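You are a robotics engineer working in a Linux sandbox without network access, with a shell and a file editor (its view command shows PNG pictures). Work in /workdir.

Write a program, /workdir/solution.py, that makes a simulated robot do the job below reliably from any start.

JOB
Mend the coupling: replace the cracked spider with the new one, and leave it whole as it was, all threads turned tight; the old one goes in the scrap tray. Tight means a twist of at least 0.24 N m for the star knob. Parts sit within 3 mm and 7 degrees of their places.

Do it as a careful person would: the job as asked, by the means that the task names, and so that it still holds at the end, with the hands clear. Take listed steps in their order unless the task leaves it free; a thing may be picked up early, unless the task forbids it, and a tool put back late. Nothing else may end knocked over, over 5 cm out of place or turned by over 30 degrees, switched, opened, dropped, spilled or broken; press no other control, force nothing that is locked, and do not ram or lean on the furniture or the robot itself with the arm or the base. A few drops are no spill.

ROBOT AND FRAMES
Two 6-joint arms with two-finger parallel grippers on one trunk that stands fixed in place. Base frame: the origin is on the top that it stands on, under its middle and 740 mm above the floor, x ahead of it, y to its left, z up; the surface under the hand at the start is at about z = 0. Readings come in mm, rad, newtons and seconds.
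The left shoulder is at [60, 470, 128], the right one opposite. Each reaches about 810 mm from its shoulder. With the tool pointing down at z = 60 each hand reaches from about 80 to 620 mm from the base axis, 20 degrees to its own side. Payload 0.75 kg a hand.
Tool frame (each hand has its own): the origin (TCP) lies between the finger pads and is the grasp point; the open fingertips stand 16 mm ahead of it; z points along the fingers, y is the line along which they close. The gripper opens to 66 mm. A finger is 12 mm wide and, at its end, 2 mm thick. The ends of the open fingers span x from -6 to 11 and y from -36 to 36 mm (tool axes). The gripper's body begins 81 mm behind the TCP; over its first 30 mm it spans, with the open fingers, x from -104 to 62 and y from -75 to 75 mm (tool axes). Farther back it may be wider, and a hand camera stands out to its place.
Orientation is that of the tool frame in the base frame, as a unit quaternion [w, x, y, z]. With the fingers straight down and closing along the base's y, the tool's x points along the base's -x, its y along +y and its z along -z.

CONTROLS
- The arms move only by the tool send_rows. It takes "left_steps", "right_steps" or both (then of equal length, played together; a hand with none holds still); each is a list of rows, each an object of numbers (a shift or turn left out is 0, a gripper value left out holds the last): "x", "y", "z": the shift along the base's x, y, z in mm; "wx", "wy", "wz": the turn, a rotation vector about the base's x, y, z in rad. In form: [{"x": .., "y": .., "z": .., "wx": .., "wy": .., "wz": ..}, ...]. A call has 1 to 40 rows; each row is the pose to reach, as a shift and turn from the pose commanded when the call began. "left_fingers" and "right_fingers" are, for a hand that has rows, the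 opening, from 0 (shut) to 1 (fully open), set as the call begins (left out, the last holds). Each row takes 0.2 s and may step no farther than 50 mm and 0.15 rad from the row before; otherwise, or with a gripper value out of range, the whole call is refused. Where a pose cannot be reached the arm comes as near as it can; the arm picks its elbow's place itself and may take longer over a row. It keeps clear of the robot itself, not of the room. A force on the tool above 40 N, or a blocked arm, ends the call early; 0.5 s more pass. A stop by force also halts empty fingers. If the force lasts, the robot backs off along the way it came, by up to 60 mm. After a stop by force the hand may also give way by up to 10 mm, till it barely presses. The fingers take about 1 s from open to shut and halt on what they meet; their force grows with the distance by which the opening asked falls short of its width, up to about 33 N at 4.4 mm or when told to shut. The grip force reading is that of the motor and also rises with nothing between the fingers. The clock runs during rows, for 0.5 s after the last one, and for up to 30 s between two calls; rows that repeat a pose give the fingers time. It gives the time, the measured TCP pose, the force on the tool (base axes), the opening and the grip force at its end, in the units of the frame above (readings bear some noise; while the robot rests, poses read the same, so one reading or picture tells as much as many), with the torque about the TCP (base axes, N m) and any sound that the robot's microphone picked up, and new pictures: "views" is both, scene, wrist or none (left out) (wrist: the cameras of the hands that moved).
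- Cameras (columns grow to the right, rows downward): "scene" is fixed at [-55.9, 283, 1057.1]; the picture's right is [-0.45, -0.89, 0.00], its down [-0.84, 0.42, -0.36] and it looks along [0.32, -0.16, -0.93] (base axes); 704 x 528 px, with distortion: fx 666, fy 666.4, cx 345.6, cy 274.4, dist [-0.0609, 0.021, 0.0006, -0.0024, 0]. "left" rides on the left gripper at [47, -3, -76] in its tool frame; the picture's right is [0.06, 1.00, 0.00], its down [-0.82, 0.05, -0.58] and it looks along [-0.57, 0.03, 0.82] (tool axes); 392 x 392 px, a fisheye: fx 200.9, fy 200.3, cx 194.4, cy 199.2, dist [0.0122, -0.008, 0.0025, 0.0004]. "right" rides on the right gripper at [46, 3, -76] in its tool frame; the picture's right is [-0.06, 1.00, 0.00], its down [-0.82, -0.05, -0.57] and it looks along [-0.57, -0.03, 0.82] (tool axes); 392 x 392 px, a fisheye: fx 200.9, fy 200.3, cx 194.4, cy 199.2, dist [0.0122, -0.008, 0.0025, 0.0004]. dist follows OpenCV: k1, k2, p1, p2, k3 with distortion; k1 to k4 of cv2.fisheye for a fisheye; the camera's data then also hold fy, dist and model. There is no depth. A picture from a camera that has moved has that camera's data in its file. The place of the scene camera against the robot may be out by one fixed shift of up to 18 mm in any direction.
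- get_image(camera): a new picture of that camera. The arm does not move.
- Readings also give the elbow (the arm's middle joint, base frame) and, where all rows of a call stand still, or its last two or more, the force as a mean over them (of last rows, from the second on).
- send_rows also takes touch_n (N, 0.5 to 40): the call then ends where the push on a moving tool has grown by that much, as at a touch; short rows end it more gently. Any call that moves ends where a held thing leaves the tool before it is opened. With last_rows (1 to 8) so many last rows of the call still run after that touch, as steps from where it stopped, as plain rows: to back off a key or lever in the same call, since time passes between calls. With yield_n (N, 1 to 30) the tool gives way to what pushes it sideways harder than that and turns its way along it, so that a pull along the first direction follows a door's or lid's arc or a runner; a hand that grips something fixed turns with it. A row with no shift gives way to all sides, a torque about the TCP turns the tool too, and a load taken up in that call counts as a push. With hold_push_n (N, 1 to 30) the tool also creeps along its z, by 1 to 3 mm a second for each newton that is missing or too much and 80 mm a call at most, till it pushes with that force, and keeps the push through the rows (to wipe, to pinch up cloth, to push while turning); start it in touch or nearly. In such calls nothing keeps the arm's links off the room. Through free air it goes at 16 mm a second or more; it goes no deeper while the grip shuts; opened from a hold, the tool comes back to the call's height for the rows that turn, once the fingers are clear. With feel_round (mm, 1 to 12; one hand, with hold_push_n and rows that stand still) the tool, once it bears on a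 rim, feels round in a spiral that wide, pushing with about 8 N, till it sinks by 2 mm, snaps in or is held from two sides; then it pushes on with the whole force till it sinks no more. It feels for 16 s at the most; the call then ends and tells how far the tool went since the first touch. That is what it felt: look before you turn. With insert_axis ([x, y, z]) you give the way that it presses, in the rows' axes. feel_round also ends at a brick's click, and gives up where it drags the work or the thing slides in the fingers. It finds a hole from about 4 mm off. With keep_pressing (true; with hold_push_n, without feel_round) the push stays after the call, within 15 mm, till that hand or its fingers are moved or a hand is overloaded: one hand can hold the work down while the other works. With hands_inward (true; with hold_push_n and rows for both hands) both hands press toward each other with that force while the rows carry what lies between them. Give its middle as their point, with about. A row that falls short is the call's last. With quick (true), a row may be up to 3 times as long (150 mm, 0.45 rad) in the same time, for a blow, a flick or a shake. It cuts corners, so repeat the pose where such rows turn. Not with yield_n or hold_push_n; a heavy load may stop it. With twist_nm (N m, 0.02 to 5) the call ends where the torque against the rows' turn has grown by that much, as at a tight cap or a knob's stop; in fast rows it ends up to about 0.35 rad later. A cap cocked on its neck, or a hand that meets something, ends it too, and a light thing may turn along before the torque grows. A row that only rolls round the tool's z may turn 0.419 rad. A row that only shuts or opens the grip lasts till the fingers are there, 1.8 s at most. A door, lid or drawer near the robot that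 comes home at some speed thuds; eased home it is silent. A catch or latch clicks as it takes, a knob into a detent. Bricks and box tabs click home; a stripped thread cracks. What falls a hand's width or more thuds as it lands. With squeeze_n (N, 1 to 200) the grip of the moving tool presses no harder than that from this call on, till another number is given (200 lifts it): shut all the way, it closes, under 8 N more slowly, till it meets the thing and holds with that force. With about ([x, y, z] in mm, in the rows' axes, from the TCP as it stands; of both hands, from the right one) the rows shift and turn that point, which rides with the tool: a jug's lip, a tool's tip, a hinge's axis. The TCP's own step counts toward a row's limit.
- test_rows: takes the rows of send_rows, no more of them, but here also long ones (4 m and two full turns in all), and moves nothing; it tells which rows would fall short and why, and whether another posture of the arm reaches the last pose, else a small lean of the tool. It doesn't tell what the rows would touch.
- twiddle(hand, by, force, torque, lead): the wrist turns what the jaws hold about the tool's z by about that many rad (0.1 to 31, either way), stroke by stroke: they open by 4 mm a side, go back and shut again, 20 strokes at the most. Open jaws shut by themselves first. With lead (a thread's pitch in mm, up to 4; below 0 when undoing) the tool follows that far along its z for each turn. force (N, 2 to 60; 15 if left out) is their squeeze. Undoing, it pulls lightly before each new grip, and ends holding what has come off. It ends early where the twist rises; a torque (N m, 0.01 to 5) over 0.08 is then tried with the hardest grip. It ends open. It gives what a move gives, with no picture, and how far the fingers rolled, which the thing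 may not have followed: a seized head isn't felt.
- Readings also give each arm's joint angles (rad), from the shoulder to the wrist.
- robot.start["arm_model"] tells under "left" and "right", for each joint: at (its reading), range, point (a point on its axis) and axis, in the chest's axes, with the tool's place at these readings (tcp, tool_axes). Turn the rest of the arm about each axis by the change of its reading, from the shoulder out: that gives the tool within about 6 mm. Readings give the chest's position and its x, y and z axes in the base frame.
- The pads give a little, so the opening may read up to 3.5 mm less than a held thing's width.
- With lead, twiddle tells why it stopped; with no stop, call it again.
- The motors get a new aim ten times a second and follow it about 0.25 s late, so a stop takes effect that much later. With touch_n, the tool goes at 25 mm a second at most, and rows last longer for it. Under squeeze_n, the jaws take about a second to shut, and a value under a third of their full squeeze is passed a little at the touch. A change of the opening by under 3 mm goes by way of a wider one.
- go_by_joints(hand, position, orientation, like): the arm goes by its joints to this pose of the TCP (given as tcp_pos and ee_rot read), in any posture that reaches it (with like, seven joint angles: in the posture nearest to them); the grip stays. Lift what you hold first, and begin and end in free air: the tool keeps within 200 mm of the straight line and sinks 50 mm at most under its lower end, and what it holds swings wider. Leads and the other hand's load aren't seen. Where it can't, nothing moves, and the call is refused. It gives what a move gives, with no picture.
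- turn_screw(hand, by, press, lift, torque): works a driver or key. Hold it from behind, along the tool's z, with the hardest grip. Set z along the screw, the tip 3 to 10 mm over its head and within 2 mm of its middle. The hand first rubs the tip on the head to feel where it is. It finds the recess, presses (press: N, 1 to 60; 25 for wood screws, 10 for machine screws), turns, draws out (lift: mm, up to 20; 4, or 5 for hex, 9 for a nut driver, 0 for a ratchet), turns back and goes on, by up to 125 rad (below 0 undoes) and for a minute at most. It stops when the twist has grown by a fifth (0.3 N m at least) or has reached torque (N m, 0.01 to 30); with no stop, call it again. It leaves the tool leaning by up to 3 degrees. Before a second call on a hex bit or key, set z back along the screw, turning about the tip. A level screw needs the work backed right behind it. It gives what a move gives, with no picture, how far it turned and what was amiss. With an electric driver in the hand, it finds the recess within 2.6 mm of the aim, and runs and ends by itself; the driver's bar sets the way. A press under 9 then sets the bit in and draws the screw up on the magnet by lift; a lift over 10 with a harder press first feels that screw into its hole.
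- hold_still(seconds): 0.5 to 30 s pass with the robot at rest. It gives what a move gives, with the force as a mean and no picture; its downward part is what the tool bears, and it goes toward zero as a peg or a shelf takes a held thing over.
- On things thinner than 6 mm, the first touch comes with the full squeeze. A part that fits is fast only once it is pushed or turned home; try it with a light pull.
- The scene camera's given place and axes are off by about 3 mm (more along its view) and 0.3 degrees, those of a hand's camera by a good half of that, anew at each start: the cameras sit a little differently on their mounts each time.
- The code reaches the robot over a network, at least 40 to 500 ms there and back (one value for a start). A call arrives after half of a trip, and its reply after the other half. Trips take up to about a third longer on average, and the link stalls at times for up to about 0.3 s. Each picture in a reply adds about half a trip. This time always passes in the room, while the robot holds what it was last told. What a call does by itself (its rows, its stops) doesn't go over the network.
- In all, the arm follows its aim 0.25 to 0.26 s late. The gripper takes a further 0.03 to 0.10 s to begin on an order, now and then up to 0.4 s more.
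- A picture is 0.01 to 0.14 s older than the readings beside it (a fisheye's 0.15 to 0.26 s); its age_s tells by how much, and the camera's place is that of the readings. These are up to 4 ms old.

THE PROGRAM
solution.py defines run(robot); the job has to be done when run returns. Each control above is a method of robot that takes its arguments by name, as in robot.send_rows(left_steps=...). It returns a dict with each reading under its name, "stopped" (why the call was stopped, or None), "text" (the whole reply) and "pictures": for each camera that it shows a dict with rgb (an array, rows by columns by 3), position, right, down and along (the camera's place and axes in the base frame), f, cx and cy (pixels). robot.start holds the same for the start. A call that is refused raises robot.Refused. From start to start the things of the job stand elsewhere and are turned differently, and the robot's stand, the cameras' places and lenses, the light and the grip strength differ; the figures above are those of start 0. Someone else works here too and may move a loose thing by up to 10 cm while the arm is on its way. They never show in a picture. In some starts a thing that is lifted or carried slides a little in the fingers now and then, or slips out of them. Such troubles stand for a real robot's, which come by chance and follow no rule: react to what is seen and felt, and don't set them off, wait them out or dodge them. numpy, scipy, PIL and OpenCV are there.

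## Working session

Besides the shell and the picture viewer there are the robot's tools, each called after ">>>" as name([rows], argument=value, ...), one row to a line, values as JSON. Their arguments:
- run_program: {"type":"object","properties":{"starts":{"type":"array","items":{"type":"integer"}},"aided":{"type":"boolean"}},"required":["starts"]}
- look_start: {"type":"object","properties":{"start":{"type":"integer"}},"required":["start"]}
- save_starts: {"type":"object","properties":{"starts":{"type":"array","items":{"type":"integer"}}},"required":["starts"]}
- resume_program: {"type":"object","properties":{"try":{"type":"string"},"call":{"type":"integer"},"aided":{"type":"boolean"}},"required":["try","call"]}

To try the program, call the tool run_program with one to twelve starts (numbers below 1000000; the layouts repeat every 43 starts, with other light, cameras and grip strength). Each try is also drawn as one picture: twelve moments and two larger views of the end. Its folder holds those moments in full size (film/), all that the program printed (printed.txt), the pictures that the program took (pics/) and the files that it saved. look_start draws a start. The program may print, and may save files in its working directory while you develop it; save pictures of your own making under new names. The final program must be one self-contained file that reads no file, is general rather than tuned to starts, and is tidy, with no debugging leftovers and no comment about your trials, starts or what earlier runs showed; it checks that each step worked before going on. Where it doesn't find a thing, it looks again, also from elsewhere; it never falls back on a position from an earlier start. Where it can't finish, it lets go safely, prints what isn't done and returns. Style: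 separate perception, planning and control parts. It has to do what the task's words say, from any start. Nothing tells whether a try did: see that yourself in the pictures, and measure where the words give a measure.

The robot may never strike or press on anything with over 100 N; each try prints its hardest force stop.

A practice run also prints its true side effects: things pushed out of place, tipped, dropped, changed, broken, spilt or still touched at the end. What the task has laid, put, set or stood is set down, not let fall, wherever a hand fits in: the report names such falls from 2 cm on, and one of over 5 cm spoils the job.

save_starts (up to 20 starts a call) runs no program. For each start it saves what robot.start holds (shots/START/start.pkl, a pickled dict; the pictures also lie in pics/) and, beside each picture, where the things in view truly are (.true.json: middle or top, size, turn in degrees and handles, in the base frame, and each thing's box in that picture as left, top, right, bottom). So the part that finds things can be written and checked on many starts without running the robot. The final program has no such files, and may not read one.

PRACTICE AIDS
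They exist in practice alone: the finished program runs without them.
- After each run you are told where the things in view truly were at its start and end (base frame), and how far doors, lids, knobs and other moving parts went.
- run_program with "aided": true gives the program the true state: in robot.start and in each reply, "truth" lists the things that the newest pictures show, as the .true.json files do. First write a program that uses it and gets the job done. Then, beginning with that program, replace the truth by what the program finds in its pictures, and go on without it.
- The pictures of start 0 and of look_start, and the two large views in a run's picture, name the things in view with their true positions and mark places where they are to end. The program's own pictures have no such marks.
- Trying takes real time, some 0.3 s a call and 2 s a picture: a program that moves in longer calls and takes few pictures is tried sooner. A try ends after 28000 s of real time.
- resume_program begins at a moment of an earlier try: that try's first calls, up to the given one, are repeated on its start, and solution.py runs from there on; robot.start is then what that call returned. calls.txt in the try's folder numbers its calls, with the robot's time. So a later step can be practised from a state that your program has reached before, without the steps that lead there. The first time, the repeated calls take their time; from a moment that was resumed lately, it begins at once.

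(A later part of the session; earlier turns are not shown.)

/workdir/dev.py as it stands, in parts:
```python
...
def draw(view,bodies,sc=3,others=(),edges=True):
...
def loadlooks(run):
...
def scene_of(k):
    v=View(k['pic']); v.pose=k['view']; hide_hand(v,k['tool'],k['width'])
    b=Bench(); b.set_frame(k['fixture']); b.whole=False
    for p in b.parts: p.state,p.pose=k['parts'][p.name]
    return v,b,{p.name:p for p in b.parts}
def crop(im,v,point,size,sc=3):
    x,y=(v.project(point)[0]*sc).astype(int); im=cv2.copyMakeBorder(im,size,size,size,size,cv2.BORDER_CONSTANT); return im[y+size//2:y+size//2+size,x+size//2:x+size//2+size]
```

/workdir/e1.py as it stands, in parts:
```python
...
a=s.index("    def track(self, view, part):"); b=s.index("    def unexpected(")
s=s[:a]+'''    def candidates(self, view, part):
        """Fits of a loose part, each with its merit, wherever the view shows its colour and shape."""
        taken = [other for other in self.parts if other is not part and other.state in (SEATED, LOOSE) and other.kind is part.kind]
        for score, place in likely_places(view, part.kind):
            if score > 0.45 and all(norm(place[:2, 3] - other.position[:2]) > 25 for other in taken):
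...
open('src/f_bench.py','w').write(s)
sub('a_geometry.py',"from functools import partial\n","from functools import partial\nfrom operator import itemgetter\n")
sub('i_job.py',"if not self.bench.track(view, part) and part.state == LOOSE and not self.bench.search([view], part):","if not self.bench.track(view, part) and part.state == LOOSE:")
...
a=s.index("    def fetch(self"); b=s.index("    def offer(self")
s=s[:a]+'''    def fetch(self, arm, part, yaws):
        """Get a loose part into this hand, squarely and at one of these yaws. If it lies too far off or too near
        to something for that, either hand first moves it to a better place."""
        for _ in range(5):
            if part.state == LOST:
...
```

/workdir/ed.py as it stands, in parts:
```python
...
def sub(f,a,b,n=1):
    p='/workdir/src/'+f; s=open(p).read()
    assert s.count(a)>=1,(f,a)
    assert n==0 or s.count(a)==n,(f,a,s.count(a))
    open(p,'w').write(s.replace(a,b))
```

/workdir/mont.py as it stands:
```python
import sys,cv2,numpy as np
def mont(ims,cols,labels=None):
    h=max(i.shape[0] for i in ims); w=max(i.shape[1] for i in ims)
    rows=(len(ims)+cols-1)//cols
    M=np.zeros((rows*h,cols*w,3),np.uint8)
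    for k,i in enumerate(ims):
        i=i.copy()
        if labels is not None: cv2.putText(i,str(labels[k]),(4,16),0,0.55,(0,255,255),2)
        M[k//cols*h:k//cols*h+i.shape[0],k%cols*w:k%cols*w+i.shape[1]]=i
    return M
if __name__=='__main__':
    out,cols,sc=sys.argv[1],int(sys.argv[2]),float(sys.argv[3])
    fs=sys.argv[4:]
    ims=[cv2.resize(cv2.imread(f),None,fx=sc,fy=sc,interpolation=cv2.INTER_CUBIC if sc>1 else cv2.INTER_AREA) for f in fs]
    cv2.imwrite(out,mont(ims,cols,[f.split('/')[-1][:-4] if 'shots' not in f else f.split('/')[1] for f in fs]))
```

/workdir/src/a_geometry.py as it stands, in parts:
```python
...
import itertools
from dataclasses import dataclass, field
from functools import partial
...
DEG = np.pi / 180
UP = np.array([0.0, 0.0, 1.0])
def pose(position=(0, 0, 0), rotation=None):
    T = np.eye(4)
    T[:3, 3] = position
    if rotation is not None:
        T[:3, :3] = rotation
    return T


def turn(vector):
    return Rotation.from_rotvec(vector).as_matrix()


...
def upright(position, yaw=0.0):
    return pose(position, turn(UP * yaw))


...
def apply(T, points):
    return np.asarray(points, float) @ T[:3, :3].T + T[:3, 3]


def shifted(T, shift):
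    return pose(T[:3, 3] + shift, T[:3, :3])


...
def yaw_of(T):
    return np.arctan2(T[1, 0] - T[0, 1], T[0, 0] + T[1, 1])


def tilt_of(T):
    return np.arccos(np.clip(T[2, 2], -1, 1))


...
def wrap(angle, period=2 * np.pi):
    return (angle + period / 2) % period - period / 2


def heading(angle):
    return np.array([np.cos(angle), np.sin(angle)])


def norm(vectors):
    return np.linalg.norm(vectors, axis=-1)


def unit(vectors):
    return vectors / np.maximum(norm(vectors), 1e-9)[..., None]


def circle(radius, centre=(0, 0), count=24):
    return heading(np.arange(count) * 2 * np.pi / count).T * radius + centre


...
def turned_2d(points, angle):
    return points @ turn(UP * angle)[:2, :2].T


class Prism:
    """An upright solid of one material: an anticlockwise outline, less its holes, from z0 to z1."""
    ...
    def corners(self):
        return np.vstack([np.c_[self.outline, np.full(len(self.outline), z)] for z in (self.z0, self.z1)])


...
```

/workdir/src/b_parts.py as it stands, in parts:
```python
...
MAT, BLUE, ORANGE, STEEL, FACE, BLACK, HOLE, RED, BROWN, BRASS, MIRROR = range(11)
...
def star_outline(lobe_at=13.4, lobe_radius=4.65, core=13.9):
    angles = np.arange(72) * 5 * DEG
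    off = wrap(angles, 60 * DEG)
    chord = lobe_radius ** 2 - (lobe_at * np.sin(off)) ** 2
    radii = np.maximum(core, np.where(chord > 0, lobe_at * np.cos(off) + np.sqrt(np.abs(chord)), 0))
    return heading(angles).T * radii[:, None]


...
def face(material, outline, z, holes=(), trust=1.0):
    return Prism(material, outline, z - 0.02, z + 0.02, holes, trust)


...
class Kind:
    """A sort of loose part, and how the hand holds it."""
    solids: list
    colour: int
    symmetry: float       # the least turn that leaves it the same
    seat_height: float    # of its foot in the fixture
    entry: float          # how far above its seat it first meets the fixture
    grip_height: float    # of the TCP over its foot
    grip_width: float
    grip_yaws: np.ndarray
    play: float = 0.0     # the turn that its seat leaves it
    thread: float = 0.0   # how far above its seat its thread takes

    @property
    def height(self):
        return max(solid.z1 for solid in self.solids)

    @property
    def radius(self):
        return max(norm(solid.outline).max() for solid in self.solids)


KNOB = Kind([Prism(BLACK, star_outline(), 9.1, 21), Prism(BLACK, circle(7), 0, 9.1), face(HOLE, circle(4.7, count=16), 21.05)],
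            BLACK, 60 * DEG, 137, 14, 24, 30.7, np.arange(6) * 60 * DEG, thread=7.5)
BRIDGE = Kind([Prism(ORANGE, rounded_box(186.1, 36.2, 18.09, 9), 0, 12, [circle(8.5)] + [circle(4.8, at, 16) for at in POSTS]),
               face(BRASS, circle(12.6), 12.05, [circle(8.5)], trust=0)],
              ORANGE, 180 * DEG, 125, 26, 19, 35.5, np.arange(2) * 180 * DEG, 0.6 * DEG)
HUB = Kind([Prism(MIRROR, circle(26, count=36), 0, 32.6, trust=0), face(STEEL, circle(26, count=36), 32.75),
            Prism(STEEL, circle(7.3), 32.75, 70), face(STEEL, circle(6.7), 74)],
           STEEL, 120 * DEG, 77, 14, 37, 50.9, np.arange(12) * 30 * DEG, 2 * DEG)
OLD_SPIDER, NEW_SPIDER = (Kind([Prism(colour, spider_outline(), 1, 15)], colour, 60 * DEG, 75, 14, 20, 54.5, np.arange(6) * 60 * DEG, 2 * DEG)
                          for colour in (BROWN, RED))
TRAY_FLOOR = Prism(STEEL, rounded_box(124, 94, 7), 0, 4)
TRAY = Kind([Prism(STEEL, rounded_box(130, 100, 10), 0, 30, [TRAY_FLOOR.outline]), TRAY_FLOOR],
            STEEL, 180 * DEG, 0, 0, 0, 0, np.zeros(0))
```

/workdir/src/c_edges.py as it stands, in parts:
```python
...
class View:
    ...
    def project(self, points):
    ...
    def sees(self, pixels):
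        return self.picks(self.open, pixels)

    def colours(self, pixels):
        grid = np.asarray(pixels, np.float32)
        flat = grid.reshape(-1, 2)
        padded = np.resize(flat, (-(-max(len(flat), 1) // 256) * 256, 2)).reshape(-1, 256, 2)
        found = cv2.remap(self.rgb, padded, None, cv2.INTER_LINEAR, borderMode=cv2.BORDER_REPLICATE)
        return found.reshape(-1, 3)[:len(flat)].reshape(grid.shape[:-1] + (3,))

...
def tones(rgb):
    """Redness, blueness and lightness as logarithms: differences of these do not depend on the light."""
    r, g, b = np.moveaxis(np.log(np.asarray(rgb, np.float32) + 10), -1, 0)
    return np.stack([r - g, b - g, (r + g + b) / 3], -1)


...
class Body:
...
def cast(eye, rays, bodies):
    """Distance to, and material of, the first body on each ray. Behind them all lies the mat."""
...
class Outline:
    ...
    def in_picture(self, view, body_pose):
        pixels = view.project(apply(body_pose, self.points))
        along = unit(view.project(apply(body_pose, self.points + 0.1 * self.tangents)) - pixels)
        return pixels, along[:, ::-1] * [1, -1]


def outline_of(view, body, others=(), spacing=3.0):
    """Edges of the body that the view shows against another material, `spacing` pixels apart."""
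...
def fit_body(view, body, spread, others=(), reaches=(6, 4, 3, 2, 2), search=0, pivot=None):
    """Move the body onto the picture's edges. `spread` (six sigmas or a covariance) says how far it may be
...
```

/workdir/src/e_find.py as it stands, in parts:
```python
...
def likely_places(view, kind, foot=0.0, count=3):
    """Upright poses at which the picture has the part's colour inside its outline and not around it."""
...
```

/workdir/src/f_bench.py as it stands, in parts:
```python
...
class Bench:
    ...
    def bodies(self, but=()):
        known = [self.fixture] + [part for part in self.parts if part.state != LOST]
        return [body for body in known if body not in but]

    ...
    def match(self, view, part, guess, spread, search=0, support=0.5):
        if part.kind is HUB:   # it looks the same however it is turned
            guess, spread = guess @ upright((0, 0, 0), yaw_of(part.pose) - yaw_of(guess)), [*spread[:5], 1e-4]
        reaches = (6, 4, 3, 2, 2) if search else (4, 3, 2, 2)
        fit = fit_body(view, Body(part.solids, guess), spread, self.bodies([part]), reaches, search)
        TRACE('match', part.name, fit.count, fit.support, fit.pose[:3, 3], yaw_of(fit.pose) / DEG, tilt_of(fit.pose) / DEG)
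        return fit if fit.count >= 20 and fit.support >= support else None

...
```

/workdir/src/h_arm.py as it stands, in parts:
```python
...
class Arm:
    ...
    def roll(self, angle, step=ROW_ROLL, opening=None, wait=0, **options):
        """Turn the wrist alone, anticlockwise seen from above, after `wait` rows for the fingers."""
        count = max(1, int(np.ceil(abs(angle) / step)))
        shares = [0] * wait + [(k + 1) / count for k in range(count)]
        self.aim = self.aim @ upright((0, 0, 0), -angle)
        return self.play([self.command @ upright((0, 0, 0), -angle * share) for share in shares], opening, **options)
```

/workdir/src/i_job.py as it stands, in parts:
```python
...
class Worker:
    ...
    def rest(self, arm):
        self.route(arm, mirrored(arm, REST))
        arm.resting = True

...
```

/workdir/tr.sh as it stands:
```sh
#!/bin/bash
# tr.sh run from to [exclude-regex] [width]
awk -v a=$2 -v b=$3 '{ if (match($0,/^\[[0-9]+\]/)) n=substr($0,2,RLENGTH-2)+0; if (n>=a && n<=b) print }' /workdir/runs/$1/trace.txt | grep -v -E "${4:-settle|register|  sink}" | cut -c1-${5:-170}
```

```bash
cd /workdir; for x in "014_start20 300 312" "016_start22 312 323" "017_start35 184 190"; do set -- $x; ./tr.sh $1 $2 $3 "settle|register|  sink|match" 150 | tail -9; echo; done; ./tr.sh 019_start41 180 200 "settle|register|  sink|match" 150 | head -20; grep -E "^ *17[3-8]" runs/019_start41/calls.txt | cut -c1-200
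```

```text
[307] lifted bridge [-0.03 -0.41  2.27] [ 0.6  0.5 -9.1]
[308] grip bridge 173 181 0.7 [-1.11  0.14 18.37] [-0.21 -0.13] -0.22 35.9
[308] route [ 75.89 195.89  39.81] [301.17  95.65 191.37] 16 191.37 0.0
[309] EVENT send_rows 714.5 stopped in row 10 (left hand): the held thing left the tool; the commanded pose is now the measured one
[309]    TRUTH bearing bridge (113.0, 178.0, 6.0) -98.0 0 [0.0, 12.0]
[309] MISHAP the left arm was stopped: stopped in row 10 (left hand): the held thing left the tool; the commanded pose is now the measured one
[311] HUNT bridge
[312] fetch bridge 0.05 inf
[312] route [174.1  148.82 106.38] [118.15 176.64  58.95] 5 106.38 0.0

[318]    TRUTH bearing bridge (39.0, 198.0, 6.0) -90.0 0 [0.0, 12.0]
[318] clasp bridge 35.5 [-1.1 -3.   8.5]
[319]    TRUTH bearing bridge (39.0, 198.0, 6.0) -89.0 0 [0.0, 12.0]
[319] lifted bridge [-0.21 -1.03  3.9 ] [-0.3 -0.1 -6.4]
[320] EVENT send_rows 626.8 [31.9, 194.8, 43.2] [227.1, -439.8, 288.2] stopped in row 1 (left hand): the held thing left the tool; the commanded pose 
[320] MISHAP the left arm was stopped: stopped in row 1 (left hand): the held thing left the tool; the commanded pose is now the measured one
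[322] HUNT bridge
[323] fetch bridge 0.01 inf
[323] route [ 34.16 196.01  43.16] [ 34.08 205.    64.84] 3 64.84 0.0

[186]    TRUTH upper hub (245.0, -49.0, 135.0) -90.0 0 [98.0, 172.0]
[186] lifted upper hub [ 0.13  0.23 -3.01] [ 0.4  0.6 -8.4]
[187] grip upper hub 49 72 0.62 [ 0.4  -0.31 35.09] [-0.19  0.09] -179.97 51.0
[187] spot upper hub 1.75 [ 496. -238.] 68.0 -28.01
[187] route [244.   -45.58 133.71] [ 496.28 -237.74   80.09] 18 233.72 0.0
[188] EVENT send_rows 384.4 [243.9, 438.1, 284.8] [403.4, -164.9, 236.9] heard: thud | stopped in row 17 (right hand): the held thing left the tool; t
[188]    TRUTH upper hub (337.0, -36.0, 22.0) 147.0 115 [-20.0, 64.0]
[188] MISHAP the right arm was stopped: stopped in row 17 (right hand): the held thing left the tool; the commanded pose is now the measured one
[190] HUNT upper hub

[189] at grip [ 0.3  -0.4  -0.47] [-0.28 -0.27  0.02]
[190]    TRUTH upper hub (244.0, 50.0, 114.0) -90.0 0 [77.0, 151.0]
[190] clasp upper hub 51.1 [ 2.5 -3.6  7.8]
[191]    TRUTH upper hub (244.0, 51.0, 135.0) -90.0 1 [97.0, 172.0]
[191] lifted upper hub [-0.74  0.51 -3.32] [ 0.9 -0.9 -7.9]
[192]    TRUTH upper hub (244.0, 51.0, 135.0) -90.0 0 [98.0, 172.0]
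[192] grip upper hub 60 63 0.54 [-0.37  0.16 37.37] [ 0.24 -0.79] -0.1 51.3
[192] spot upper hub 1.48 [174. 266.] 55.14 0.65
[192] route [251.02  47.46 135.65] [174.2  266.37  82.37] 15 141.74 0.0
[193]    TRUTH upper hub (165.0, 267.0, 79.0) -60.0 1 [42.0, 117.0]
[194] grip upper hub 84 88 0.7 [-0.29  0.14 37.3 ] [ 0.18 -0.77] -0.1 51.3
[195]    TRUTH upper hub (164.0, 269.0, 39.0) -60.0 0 [2.0, 76.0]
[196]    TRUTH upper hub (166.0, 267.0, 43.0) -59.0 1 [5.0, 80.0]
[197]    TRUTH upper hub (165.0, 267.0, 40.0) -60.0 1 [2.0, 77.0]
[198]    TRUTH upper hub (166.0, 267.0, 37.0) -60.0 1 [0.0, 75.0]
[199]    TRUTH upper hub (166.0, 266.0, 37.0) -59.0 0 [0.0, 74.0]
173 412.7 s send_rows
174 415.0 s send_rows
175 418.1 s send_rows
176 419.1 s send_rows
177 420.9 s send_rows
178 423.4 s send_rows
```

```bash
cd /workdir; cat > t24.py <<'E'
from dev import *
out=[]
for r in [39,0,4,5,6,8,9,10,41,42,7]:
    best=[]
    for k in loadlooks(f'019_start{r}'):
        s,T=k['parts']['upper hub']
        if s!='loose': continue
        eye=k['view'][:3,3]; d=T[:3,3]+[0,0,10]-eye; el=np.arcsin(-d[2]/norm(d))/DEG
        if el>62 or norm(d)>330: continue
        v,b,P=scene_of(k); px=v.project(T[:3,3]+[0,0,10])
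        if not v.sees(px)[0]: continue
        best.append((norm(d)/np.cos(el*DEG),el,norm(d),v,T))
    best.sort(key=lambda x:x[0])
    for q,el,dist,v,T in best[:1]:
        im=cv2.resize(v.rgb[...,::-1].astype(np.uint8),None,fx=4,fy=4,interpolation=cv2.INTER_CUBIC)
        c=crop(im,v,T[:3,3]+[0,0,25],320,4).copy(); cv2.putText(c,f'{r} el{el:.0f} d{dist:.0f}',(4,16),0,0.5,(0,255,255),1); out.append(c)
while len(out)%4: out.append(np.zeros_like(out[0]))
cv2.imwrite('v/a.png',np.vstack([np.hstack(out[i:i+4]) for i in range(0,len(out),4)]))
E
python3 t24.py
```

```text
(no output)
```

View /workdir/v/a.png

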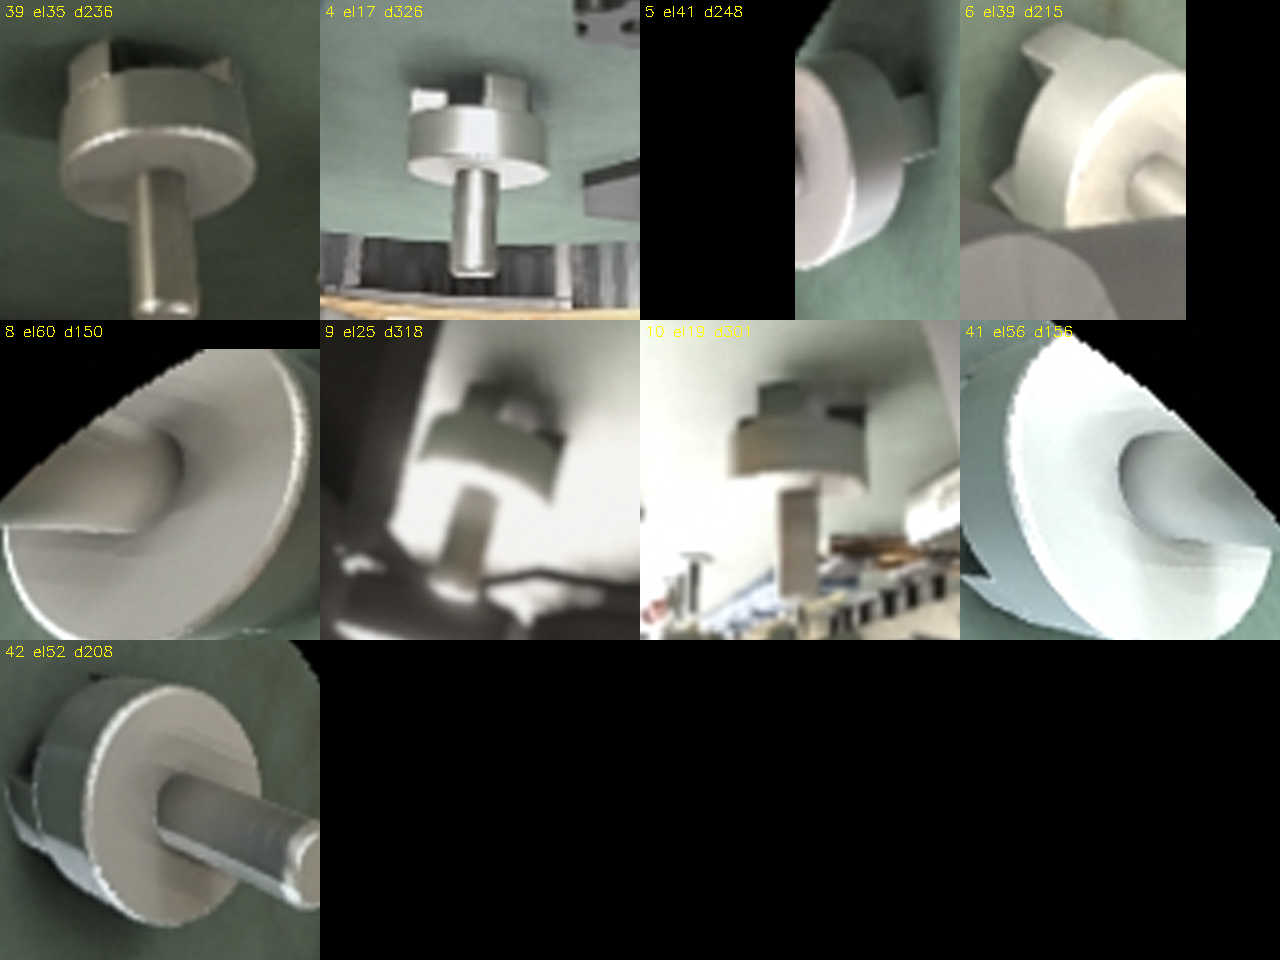

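```bash
cd /workdir
cat replay.py | head -40; cat t22.py; cat ed.py
```

```text
import sys,os,pickle,runpy,shutil
run,sol=sys.argv[1],os.path.abspath(sys.argv[2]); d='/workdir/runs/'+run; f=open(d+'/log.pkl','rb'); L=[]
try:
    while True: L.append(pickle.load(f))
except Exception: pass
tmp='/tmp/rp_'+run; os.makedirs(tmp,exist_ok=True); os.chdir(tmp)
import cv2
def fat(r):
    for p in r['pictures'].values():
        if p['rgb'].ndim<3: p['rgb']=cv2.imdecode(p['rgb'],1)
    return r
class R:
    start=L[0]; Refused=KeyError; i=0
    def __getattr__(s,n):
        def call(**k):
            R.i+=1; assert L[R.i][0]==n,(R.i,n); return fat(L[R.i][2])
        return call
runpy.run_path(sol)['run'](R()); shutil.copy('looks.pkl',d); os.remove('log.pkl')
from dev import *
import re
cases=[]
for d in sorted(glob.glob('runs/018*')):
    K=loadlooks(d[5:]); R=[(int(m[1]),m[2],eval(m[3]),int(m[4])) for m in (re.match(r'\[(\d+)\] REST (.*?) \d+ (\[.*\]) tilt (\d+)',l) for l in open(d+'/trace.txt')) if m]
    for call,name,c,tilt in R:
        if ('knob' in name or 'hub' in name) and c[2]>0:
            ks=[k for k in K if k['call']>=call][:4]; ks=[k for k in ks if k['held'] is None and k['call']<=call+9 and norm(k['tool'][:2,3]-c[:2])<(200 if k['call']==call else 70)]
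            for k in ks: k['truth']=None
            cases.append(dict(run=d[5:],name=name,centre=np.array(c,float),tilt=tilt,looks=ks))
pickle.dump(cases,open('fallen.pkl','wb'))
ims=[]
for c in sorted(cases,key=lambda c:('hub' in c['name'],c['tilt'])):
    v,b,P=scene_of(c['looks'][-1]); im=crop(cv2.resize(v.rgb[...,::-1].astype(np.uint8),None,fx=2,fy=2,interpolation=cv2.INTER_CUBIC),v,c['centre'],180,2).copy()
    cv2.putText(im,f"{c['tilt']} n{len(c['looks'])}",(2,14),0,0.5,(0,255,255),1); ims.append(im)
while len(ims)%7: ims.append(ims[0]*0)
cv2.imwrite('v/a.png',np.vstack([np.hstack(ims[i:i+7]) for i in range(0,len(ims),7)]))
import re
def sub(f,a,b,n=1):
    p='/workdir/src/'+f; s=open(p).read()
    assert s.count(a)>=1,(f,a)
    assert n==0 or s.count(a)==n,(f,a,s.count(a))
    open(p,'w').write(s.replace(a,b))
```

```bash
cd /workdir; cat > e5.py <<'E'
from ed import sub
sub('a_geometry.py','from dataclasses import dataclass, field','from dataclasses import dataclass, field, replace')
sub('b_parts.py','''    """A sort of loose part, and how the hand holds it."""''','''    """A sort of loose part, as it rests on the mat, and how the hand holds it."""''')
sub('b_parts.py','''    thread: float = 0.0   # how far above its seat its thread takes

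    @property
    def height(self):
        return max(solid.z1 for solid in self.solids)

    @property
    def radius(self):
        return max(norm(solid.outline).max() for solid in self.solids)
''','''    thread: float = 0.0   # how far above its seat its thread takes
    rest: np.ndarray = field(default_factory=lambda: np.eye(4))   # its pose over the point of the mat under its middle

    @property
    def radius(self):
        return max(norm(solid.outline).max() for solid in self.solids)

    @property
    def depth(self):
        """The height of its first solid, which is the one that is gripped."""
        return apply(self.rest, self.solids[0].corners())[:, 2].max()

    @property
    def fallen(self):
        return tilt_of(self.rest) > 0

    def tipped(self, tilt, solids, width, spin=0.0):
        """The same part, fallen over toward x. The fingers then close along y."""
        T = pose(rotation=turn([0, tilt, 0]) @ turn(UP * spin)) @ pose(-solids[0].centre)
        middle = -min(apply(T, solid.corners())[:, 2].min() for solid in solids)
        return replace(self, solids=solids, rest=shifted(T, UP * middle), grip_height=max(middle + 6, 18.5), grip_width=width,
                       symmetry=self.symmetry if tilt > 179 * DEG else 2 * np.pi, grip_yaws=np.array([0, np.pi]))
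''')
sub('b_parts.py','''KNOB = Kind([Prism(BLACK, star_outline(), 9.1, 21), Prism(BLACK, circle(7), 0, 9.1), face(HOLE, circle(4.7, count=16), 21.05)],''',
'''KNOB = Kind([Prism(BLACK, star_outline(), 9.1, 21), Prism(BLACK, circle(8.8), 0, 9.1),
             face(HOLE, circle(4.7, count=16), 21.05), face(HOLE, circle(4.7, count=16), -0.05)],''')
open('/workdir/src/b_parts.py','a').write('''
HUB_SIDE = [Prism(STEEL, circle(26, count=36), 14, 32.75), Prism(STEEL, circle(7.3), 32.75, 74), Prism(STEEL, circle(25), 0, 14, trust=0)]
HUB_JAWS = [Prism(FACE, turned_2d(np.array([(13, -2.5), (24, -7), (25, 0), (24, 7), (13, 2.5)]), (60 + 120 * k) * DEG), 0, 14)
            for k in range(3)]
FALLEN = {KNOB: [KNOB.tipped(tilt * DEG, KNOB.solids, 35.0, 30 * DEG) for tilt in (50, 90, 180)],
          HUB: [HUB.tipped(tilt * DEG, HUB_SIDE, HUB.grip_width) for tilt in (90, 114.5)]}
''')
E
python3 e5.py; cat > t25.py <<'E'
from dev import *
TRACE=lambda *a:None
C=pickle.load(open('fallen.pkl','rb'))
for k in FALLEN[KNOB]+FALLEN[HUB]: print(round(tilt_of(k.rest)/DEG),k.rest[:3,3],k.grip_height,k.depth)
def identify(views,places,kinds,others):
    res=[]
    for kind in kinds:
        best=None
        for yaw in np.arange(0,kind.symmetry-0.01,30*DEG) if kind is not HUB else [0]:
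            fits=[]
            for v,p,o in zip(views,places,others):
                G=upright([*p,0],yaw)
                fits.append(fit_body(v,Body(kind.solids,G@kind.rest),[8,8,3,DEG,DEG,15*DEG],o,search=9,pivot=G[:3,3]))
            merit=sum(f.count*(2-1/max(f.support,0.01)) if f.count else -20 for f in fits)
            if best is None or merit>best[0]: best=(merit,kind,fits)
        res.append(best)
    return res
ims=[]
for c in sorted(C,key=lambda c:('hub' in c['name'],c['tilt'])):
    kind=HUB if 'hub' in c['name'] else KNOB
    views,places,others=[],[],[]
    t=time.time()
    for k in c['looks'][1:]:
        v,b,P=scene_of(k); L=likely_places(v,kind,count=5); L=[(s,p) for s,p in L if norm(p[:2,3]-c['centre'][:2])<45]
        if L: views.append(v); places.append(L[0][1][:2,3]); others.append(b.bodies([P[c['name']]])); sc=L[0][0]
    if not views: print(c['run'],c['name'],c['tilt'],'no views',len(c['looks'])); continue
    R=identify(views,places,[kind]+FALLEN[kind],others); m,kk,fits=max(R,key=itemgetter(0))
    print(c['run'][4:],c['name'][:9],c['tilt'],'->',round(tilt_of(kk.rest)/DEG),[round(r[0]) for r in R],[(f.count,round(f.support,2)) for f in fits],round(sc,2),round(time.time()-t,1))
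    im=crop(draw(views[-1],[Body(kk.solids,fits[-1].pose)],2,others[-1]),views[-1],c['centre'],180,2).copy(); cv2.putText(im,f"{c['tilt']}>{tilt_of(kk.rest)/DEG:.0f}",(2,14),0,0.5,(0,255,255),1); ims.append(im)
while len(ims)%7: ims.append(ims[0]*0)
cv2.imwrite('v/a.png',np.vstack([np.hstack(ims[i:i+7]) for i in range(0,len(ims),7)]))
E
python3 t25.py
```

```text
50 [-11.53   0.     6.74] 22.41514462522942 32.63717801406889
90 [-15.05   0.    16.18] 22.183717828077835 32.36743565615567
180 [-0.    0.   21.07] 18.5 11.970000000000002
90 [-23.38   0.    26.  ] 32.0 52.0
114 [-21.27   0.    37.33] 33.63656268687086 55.183304879563224
start2 left star 0 -> 0 [72, 7, -10, 11] [(58, 0.82), (55, 0.66)] 0.76 1.0
start2 right sta 0 -> 0 [97, 29, -15, 43] [(37, 0.77), (53, 0.77), (60, 0.7)] 0.75 1.3
start4 right sta 0 -> 180 [64, 1, -25, 66] [(20, 0.39), (40, 0.65), (69, 0.87)] 0.56 1.4
start5 right sta 0 -> 0 [69, 4, -15, 47] [(41, 0.8), (51, 0.74), (48, 0.53)] 0.78 1.3
start3 right sta 50 -> 50 [-48, 87, -9, -26] [(35, 0.78), (47, 0.77), (51, 0.7)] 0.52 1.5
start4 left star 50 -> 50 [-20, 53, -2, -20] [(33, 0.75), (32, 0.6), (47, 0.64)] 0.56 1.5
start41 left star 50 -> 50 [4, 49, -1, 1] [(33, 0.79), (41, 0.72)] 0.47 0.9
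start41 right sta 50 -> 50 [-14, 15, -13, -10] [(32, 0.73), (28, 0.48), (31, 0.48)] 0.67 1.4
start7 left star 50 -> 50 [-1, 89, 3, -8] [(53, 0.87), (58, 0.81)] 0.54 1.0
start7 right sta 50 -> 50 [-6, 23, -6, -23] [(49, 0.65)] 0.36 0.6
start8 left star 50 -> 50 [-28, 44, -13, -18] [(41, 0.69), (45, 0.65)] 0.59 1.1
018_start8 right star knob 50 no views 4
start9 left star 50 -> 50 [-46, 40, -24, -40] [(25, 0.6), (33, 0.59), (47, 0.65)] 0.56 1.4
018_start9 right star knob 50 no views 4
start0 right sta 90 -> 90 [-15, -7, 23, -18] [(16, 0.48), (40, 0.71)] 0.6 0.9
start42 left star 90 -> 90 [-20, -6, 43, -11] [(51, 0.86)] 0.53 0.5
start42 right sta 90 -> 90 [-27, -15, 63, -2] [(31, 0.76), (50, 0.86)] 0.54 0.9
018_start5 left star knob 90 no views 1
start6 left star 90 -> 90 [-54, -33, 15, -30] [(35, 0.64), (30, 0.5)] 0.38 0.9
start0 left star 180 -> 180 [28, 14, 4, 71] [(37, 0.69), (47, 0.7), (53, 0.65)] 0.71 1.3
start10 right sta 180 -> 50 [1, 4, -7, -26] [(26, 0.55), (31, 0.62), (28, 0.41)] 0.7 1.3
start3 left star 180 -> 180 [112, 33, 1, 133] [(44, 0.94), (59, 0.89), (58, 0.76)] 0.63 1.2
start6 right sta 180 -> 180 [61, 8, 1, 118] [(46, 0.88), (52, 0.75), (59, 0.79)] 0.66 1.2
start10 upper hub 0 -> 0 [145, -80, -26] [(36, 0.86), (50, 0.83), (77, 0.97)] 0.99 1.0
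start4 upper hub 0 -> 0 [161, -84, -4] [(37, 0.93), (58, 0.95), (73, 0.99)] 0.95 0.9
start41 upper hub 0 -> 0 [162, -75, -1] [(42, 1.0), (56, 0.93), (72, 0.95)] 0.9 1.1
start6 upper hub 0 -> 0 [161, -74, -6] [(42, 1.0), (60, 0.94), (71, 0.9)] 0.96 1.0
start8 upper hub 0 -> 0 [152, -72, 10] [(36, 0.86), (54, 0.86), (77, 1.0)] 0.96 1.1
start0 upper hub 90 -> 114 [-93, -43, -1] [(20, 0.53), (23, 0.49), (26, 0.48)] 0.62 1.2
start5 upper hub 90 -> 90 [-57, 162, 31] [(47, 0.94), (63, 0.89), (74, 0.87)] 0.68 1.2
start9 upper hub 90 -> 90 [-74, 114, 10] [(46, 0.84), (52, 0.76), (60, 0.76)] 0.7 1.2
start2 upper hub 115 -> 114 [-70, -66, 89] [(40, 0.8), (49, 0.79), (45, 0.67)] 0.74 1.1
start3 upper hub 115 -> 114 [-85, -2, 89] [(34, 0.81), (50, 0.76), (50, 0.7)] 0.74 1.1
start42 upper hub 115 -> 114 [-90, -86, 55] [(32, 0.63), (46, 0.66), (46, 0.64)] 0.75 1.1
start7 upper hub 115 -> 114 [-47, -6, 140] [(38, 0.86), (60, 0.86), (63, 0.93)] 0.83 1.1
```

View /workdir/v/a.png

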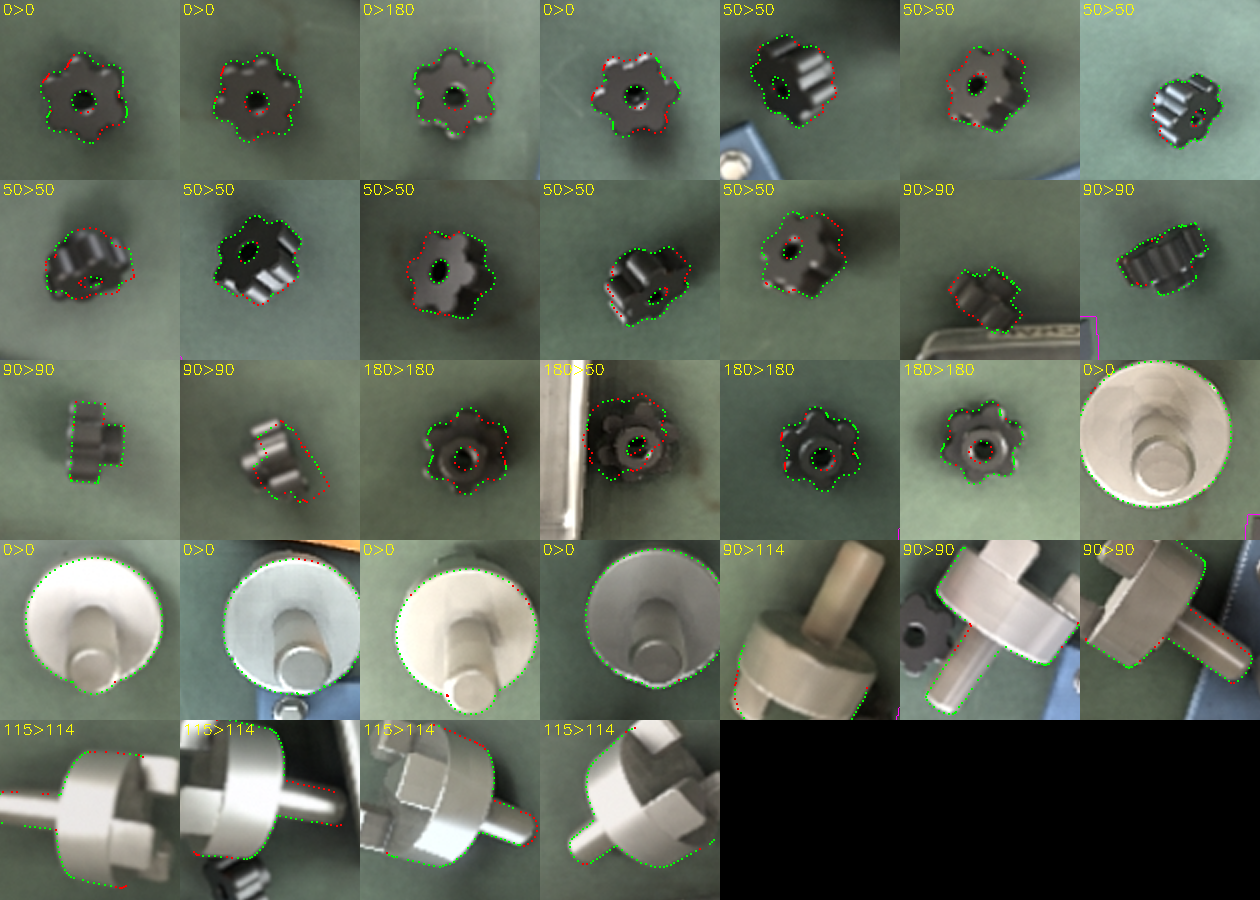

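```bash
cd /workdir; cat > t26.py <<'E'
from dev import *
import dev
TRACE=lambda *a:None
C=pickle.load(open('fallen.pkl','rb'))
cm=dev.colour_mask
def variant(mode):
    def f(view,material):
        if material==MAT or mode==0: return cm(view,material)
        red,blue,light=np.moveaxis(tones(cv2.GaussianBlur(view.rgb,(0,0),0.7)),-1,0)
        if mode==1: return ~cm(view,MAT)
        if mode==2: return cm(view,BLACK)|cm(view,STEEL)
    return f
for c in sorted(C,key=lambda c:('hub' in c['name'],c['tilt'])):
    kind=HUB if 'hub' in c['name'] else KNOB
    s=''
    for mode in (0,1,2):
        dev.colour_mask=variant(mode); s+=' | '
        for k in c['looks']:
            v,b,P=scene_of(k); L=likely_places(v,kind,count=8)
            L=[(sc,p) for sc,p in L if cast(v.eye,unit(p[:3,3]+UP*10-v.eye)[None],b.bodies([P[c['name']]]))[1][0]==MAT]
            r=[(i,sc,norm(p[:2,3]-c['centre'][:2])) for i,(sc,p) in enumerate(L) if norm(p[:2,3]-c['centre'][:2])<40]
            s+=f'{r[0][0]}:{r[0][1]*100:.0f} ' if r else '-    '
    print(c['run'][9:],c['tilt'],s)
E
python3 t26.py
```

```text
2 0  | -    -    0:79 0:76  | 0:85 0:80 0:82 0:80  | 0:85 0:80 0:82 0:80 
2 0  | 0:73 0:78 0:73 0:75  | 0:82 0:82 0:84 0:80  | 0:82 0:82 0:84 0:80 
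4 0  | 0:64 2:53 0:80 0:56  | 0:88 0:92 0:87 0:85  | 0:88 0:92 0:87 0:85 
5 0  | 0:73 0:80 0:75 0:78  | 0:90 0:87 0:88 0:90  | 0:90 0:87 0:88 0:90 
3 50  | 0:59 1:64 0:41 0:52  | 0:83 0:84 0:72 0:78  | 0:84 0:84 0:73 0:80 
4 50  | -    0:69 0:67 0:56  | 0:58 0:82 0:75 0:85  | 0:58 0:82 0:75 0:85 
41 50  | 1:58 2:54 2:47  | 0:75 0:73 0:71  | 0:75 0:73 0:71 
41 50  | 0:70 0:58 0:62 0:67  | 0:81 0:78 0:83 0:81  | 0:81 0:78 0:83 0:81 
7 50  | 0:57 1:54 0:59 0:54  | 0:81 0:79 0:79 0:76  | 0:81 0:79 0:79 0:76 
7 50  | 1:35 -    -    0:36  | 0:85 0:85 0:84 0:92  | 0:85 0:85 0:84 0:92 
8 50  | 1:56 5:51 1:63 0:59  | 0:70 0:62 0:72 0:72  | 0:70 0:62 0:72 0:72 
8 50  | -    -    -    -     | 0:70 0:79 0:84 0:85  | 0:70 0:79 0:84 0:85 
9 50  | 0:61 1:58 1:62 0:56  | 0:76 0:78 0:74 0:78  | 0:76 0:78 0:74 0:78 
9 50  | -    -    -    -     | 0:83 0:74 0:92 0:77  | 0:83 1:74 0:92 0:77 
0 90  | -    4:61 1:60 7:56  | 3:52 -    -    6:47  | -    -    -    -    
42 90  | 2:50 -    -    3:53  | 0:81 0:66 0:64 0:61  | 0:81 0:66 0:64 0:61 
42 90  | 0:59 3:56 -    0:54  | 0:65 1:70 0:68 0:70  | 0:65 1:70 0:68 0:70 
5 90  | -     | -     | -    
6 90  | 2:36 -    0:33 0:38  | 0:66 0:68 0:63 0:67  | 0:66 0:68 0:63 0:67 
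0 180  | 0:69 1:66 0:69 0:71  | 0:73 0:66 0:70 0:73  | 0:73 0:66 0:70 0:73 
10 180  | 0:61 0:73 0:75 0:70  | 0:61 0:66 0:51 0:55  | 0:61 0:66 0:51 0:55 
3 180  | 0:57 0:58 2:62 0:63  | 0:73 0:61 0:64 0:69  | 0:73 2:61 0:64 0:69 
6 180  | 0:67 0:75 0:66 0:66  | 0:68 0:78 0:70 0:72  | 0:68 0:78 1:70 0:72 
10 0  | 0:92 0:98 0:97 0:99  | 0:92 0:98 0:97 0:99  | 0:92 0:98 0:97 0:99 
4 0  | 0:83 0:98 0:99 0:95  | 0:83 0:98 0:99 0:95  | 0:83 0:98 0:99 0:95 
41 0  | 0:86 0:90 0:92 0:90  | 1:53 1:55 0:50 1:56  | 0:83 0:81 0:86 0:83 
6 0  | 0:95 0:96 0:98 0:96  | 0:95 0:96 0:98 0:96  | 0:95 0:96 0:98 0:96 
8 0  | 0:87 0:96 0:91 0:96  | 0:87 0:96 0:91 0:96  | 0:87 0:96 0:91 0:96 
0 90  | 0:74 0:63 0:59 0:62  | 0:64 0:55 0:52 1:56  | 0:64 0:55 0:52 1:56 
5 90  | 0:68 0:78 1:63 0:68  | 0:62 0:62 0:70 0:57  | 0:66 0:65 0:71 0:65 
9 90  | 0:73 0:65 0:67 0:70  | 1:56 0:61 0:65 0:65  | 0:70 0:61 0:66 0:65 
2 115  | 0:72 0:76 0:77 0:74  | 0:74 0:76 0:77 0:74  | 0:74 0:76 0:77 0:74 
3 115  | 0:79 0:77 0:79 0:74  | 0:61 0:61 0:75 2:62  | 0:61 0:61 0:75 0:62 
42 115  | 0:65 0:76 0:78 0:75  | 0:65 0:75 0:77 0:74  | 0:65 0:75 0:77 0:74 
7 115  | 0:85 0:81 0:75 0:83  | 0:85 0:81 0:75 0:83  | 0:85 0:81 0:75 0:83 
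```

```bash
cd /workdir; cat > t27.py <<'E'
from dev import *
TRACE=lambda *a:None
BODY=[Prism(MIRROR,circle(26,count=36),14,32.75,trust=0)]
def jaw_scores(view,T,others):
    s=[]
    for yaw in np.arange(0,120,2)*DEG:
        P=upright(T[:3,3],yaw); o=outline_of(view,Body(HUB_JAWS+BODY,P),others,1.5)
        if len(o.points)==0: s.append(0); continue
        px,ac=o.in_picture(view,P)
        side=np.abs(o.tangents[:,2])>0.5
        ch=((tones(view.colours(px+1.5*ac))-tones(view.colours(px-1.5*ac)))*o.steps).sum(-1)
        s.append(np.clip(ch,-0.3,0.3)[side].sum())
    return np.array(s)
ims=[]
for r in [39,0,4,5,6,8,9,10,41,42]:
    for k in loadlooks(f'019_start{r}'):
        s,T=k['parts']['upper hub']
        if s!='loose': continue
        eye=k['view'][:3,3]; d=T[:3,3]+[0,0,10]-eye; el=np.arcsin(-d[2]/norm(d))/DEG
        if el>56 or norm(d)>300 or el<25: continue
        v,b,P=scene_of(k)
        if not v.sees(v.project(T[:3,3]+[[0,0,10],[25,0,5],[-25,0,5],[0,25,5],[0,-25,5]])).all(): continue
        hub=P['upper hub']; f=b.match(v,hub,T,[6,6,1,.01,.01,.01],8)
        if not f: continue
        S=jaw_scores(v,f.pose,b.bodies([hub])); e=wrap(S.argmax()*2*DEG-yaw_of(T),120*DEG)/DEG
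        print(r,k['call'],round(el),round(norm(d)),'err',round(e),'peak',S.max().round(1),'second',np.roll(S,-S.argmax())[6:-6].max().round(1))
        if len(ims)<12: ims.append(crop(draw(v,[Body(HUB_JAWS+BODY,upright(f.pose[:3,3],S.argmax()*2*DEG))],4),v,T[:3,3]+[0,0,15],320,4))
while len(ims)%4: ims.append(np.zeros_like(ims[0]))
cv2.imwrite('v/a.png',np.vstack([np.hstack(ims[i:i+4]) for i in range(0,len(ims),4)]))
E
python3 t27.py
```

```text
match upper hub 60 0.85 [ 491.89 -252.93    2.32] -179.63 0.29
39 208 35 236 err 32 peak 2.0 second 1.9
match upper hub 59 0.87 [ 492.22 -252.53    2.19] -179.63 0.14
39 215 35 236 err 34 peak 1.7 second 1.6
match upper hub 44 0.92 [106.46 139.71   0.66] -59.88 0.2
5 220 51 299 err 2 peak 1.3 second 0.3
match upper hub 27 0.93 [106.74 139.79   0.57] -59.88 0.4
5 222 48 283 err 2 peak 1.3 second 0.3
match upper hub 30 0.94 [106.67 139.53   0.52] -59.88 0.39
5 297 47 273 err 8 peak 1.0 second 0.5
match upper hub 20 0.87 [106.92 139.79   0.57] -59.88 0.35
5 304 44 262 err 2 peak 1.6 second 0.0
match upper hub 23 0.92 [107.02 139.74   0.57] -59.88 0.34
5 310 45 262 err 8 peak 1.4 second 0.5
match upper hub 29 0.88 [106.64 139.62   0.56] -59.88 0.4
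5 322 49 282 err -4 peak 1.0 second 0.7
match upper hub 37 0.95 [ 328.01 -138.3     0.79] -89.88 0.52
6 240 46 244 err -10 peak 1.3 second 0.6
match upper hub 25 0.89 [ 324.97 -137.01    0.62] -89.88 0.45
6 280 56 248 err -48 peak 0.9 second 0.8
match upper hub 59 0.86 [369.14  97.97   0.97] -89.82 0.67
42 210 54 219 err 4 peak 0.9 second 0.7
match upper hub 57 0.89 [369.14  97.9    0.68] -89.82 0.79
42 214 52 208 err 8 peak 1.1 second 0.6
match upper hub 59 0.88 [369.36  98.06   0.82] -89.82 0.66
42 217 55 227 err 4 peak 0.9 second 0.5
match upper hub 58 0.85 [369.21  98.03   0.92] -89.82 0.71
42 275 54 221 err 6 peak 0.9 second 0.6
```

View /workdir/v/a.png

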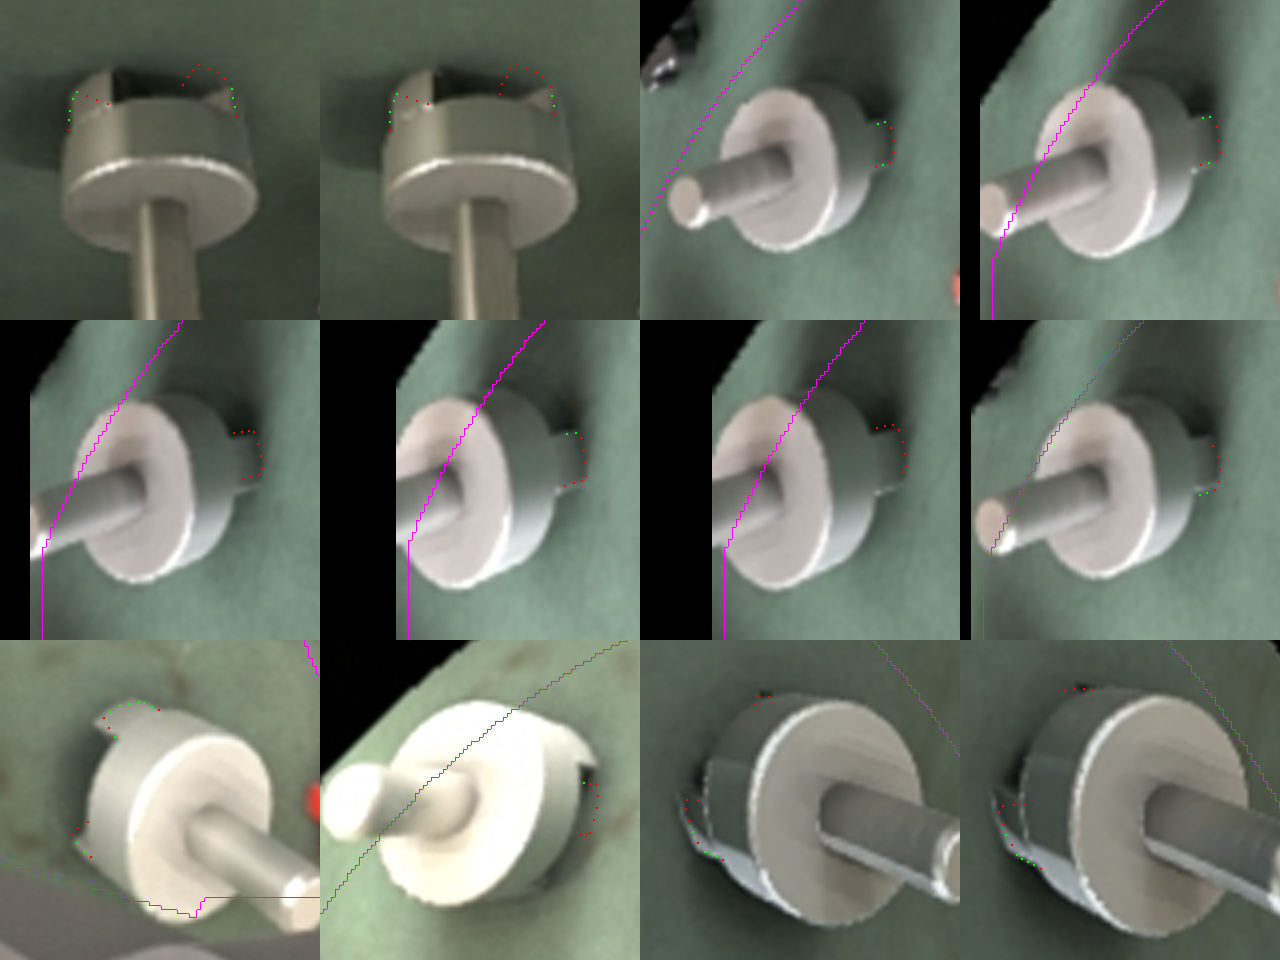

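```bash
cd /workdir; cat > t27.py <<'E'
from dev import *
import dev
dev.TRACE=lambda *a:None
A=np.arange(360)*DEG
rows=[]
def scan(view,T):
    ring=T[:3,3]+np.stack([np.c_[25.7*heading(A).T,np.full(360,z)] for z in (3,5,7,9)])
    px=view.project(ring.reshape(-1,3))
    light=tones(view.colours(px))[:,2].reshape(4,360).mean(0)
    facing=np.clip(heading(A).T@unit(view.eye[:2]-ring[0,:,:2].mean(0))-0.45,0,0.3)/0.3*view.sees(px).reshape(4,360).all(0)
    edge=ndimage.gaussian_filter1d(light,2,order=1,mode='wrap')*facing
    return light,facing,edge
E=[]
for run in ['019','017']:
  for d in sorted(glob.glob(f'runs/{run}_*')):
    n=0
    if d.endswith(('start7','start35')): continue
    for k in loadlooks(d[5:]):
        s,T=k['parts']['upper hub']
        if s!='loose': continue
        eye=k['view'][:3,3]; dd=T[:3,3]+[0,0,10]-eye; el=np.arcsin(-dd[2]/norm(dd))/DEG
        if el>54 or norm(dd)>300 or el<25 or n>=2: continue
        v,b,P=scene_of(k)
        if not v.sees(v.project(T[:3,3]+[[0,0,10],[25,0,5],[-25,0,5],[0,25,5],[0,-25,5]])).all(): continue
        hub=P['upper hub']; f=b.match(v,hub,T,[6,6,1,.01,.01,.01],8)
        if not f: continue
        n+=1
        light,facing,edge=scan(v,f.pose); y=int(round(yaw_of(T)/DEG))
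        E.append(np.roll(edge,-y).reshape(3,120).sum(0))
        S=(np.roll(edge,20)-np.roll(edge,-20)).reshape(3,120).sum(0)
        e=wrap((S.argmax()-60)*DEG-yaw_of(T),120*DEG)/DEG
        print(d[5:],k['call'],round(el),round(norm(dd)),'err',round(e),'peak',S.max().round(3),'second',np.roll(S,-S.argmax())[12:-12].max().round(3))
m=np.mean(E,0); print(m.argmax(),m.argmin(),(m*1000).round())
E
python3 t27.py
```

```text
019_start39 208 35 236 err 2 peak 0.173 second 0.021
019_start39 215 35 236 err 2 peak 0.159 second 0.022
019_start42 210 54 219 err 0 peak 0.132 second 0.069
019_start42 214 52 208 err 0 peak 0.167 second 0.075
019_start5 220 51 299 err 1 peak 0.117 second 0.032
019_start5 222 48 283 err 0 peak 0.129 second 0.033
019_start6 240 46 244 err -3 peak 0.113 second 0.016
017_start31 230 35 229 err -2 peak 0.065 second 0.034
017_start31 233 29 213 err -3 peak 0.063 second 0.048
017_start32 196 50 228 err 1 peak 0.131 second 0.034
017_start32 200 47 217 err 1 peak 0.151 second 0.032
017_start33 208 51 225 err 1 peak 0.121 second 0.047
017_start33 215 53 234 err 1 peak 0.127 second 0.047
017_start39 214 35 236 err 2 peak 0.144 second 0.031
017_start39 223 36 235 err 2 peak 0.13 second 0.023
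41 80 [ -3.  -3.  -4.  -5.  -5.  -5.  -5.  -6.  -6.  -6.  -7.  -7.  -8.  -9.  -9. -10. -11. -11. -11. -11. -12. -12. -12. -13. -13. -14. -14. -14. -12. -10.  -8.  -5.  -1.   4.   9.  15.  22.  31.  42.
  54.  64.  69.  66.  55.  38.  21.   7.  -2.  -6.  -6.  -5.  -4.  -3.  -3.  -2.  -1.  -0.   1.   3.   4.   5.   7.   8.   8.   8.   8.   8.   7.   6.   5.   4.   2.   0.  -3.  -7. -12. -19. -26.
 -34. -41. -45. -45. -39. -30. -20. -11.  -5.  -1.   1.   1.   1.   1.   2.   2.   2.   2.   1.   1.   1.   1.   2.   3.   4.   4.   4.   4.   4.   3.   3.   2.   1.   1.   1.   1.   1.   0.  -0.
  -1.  -1.  -2.]
```

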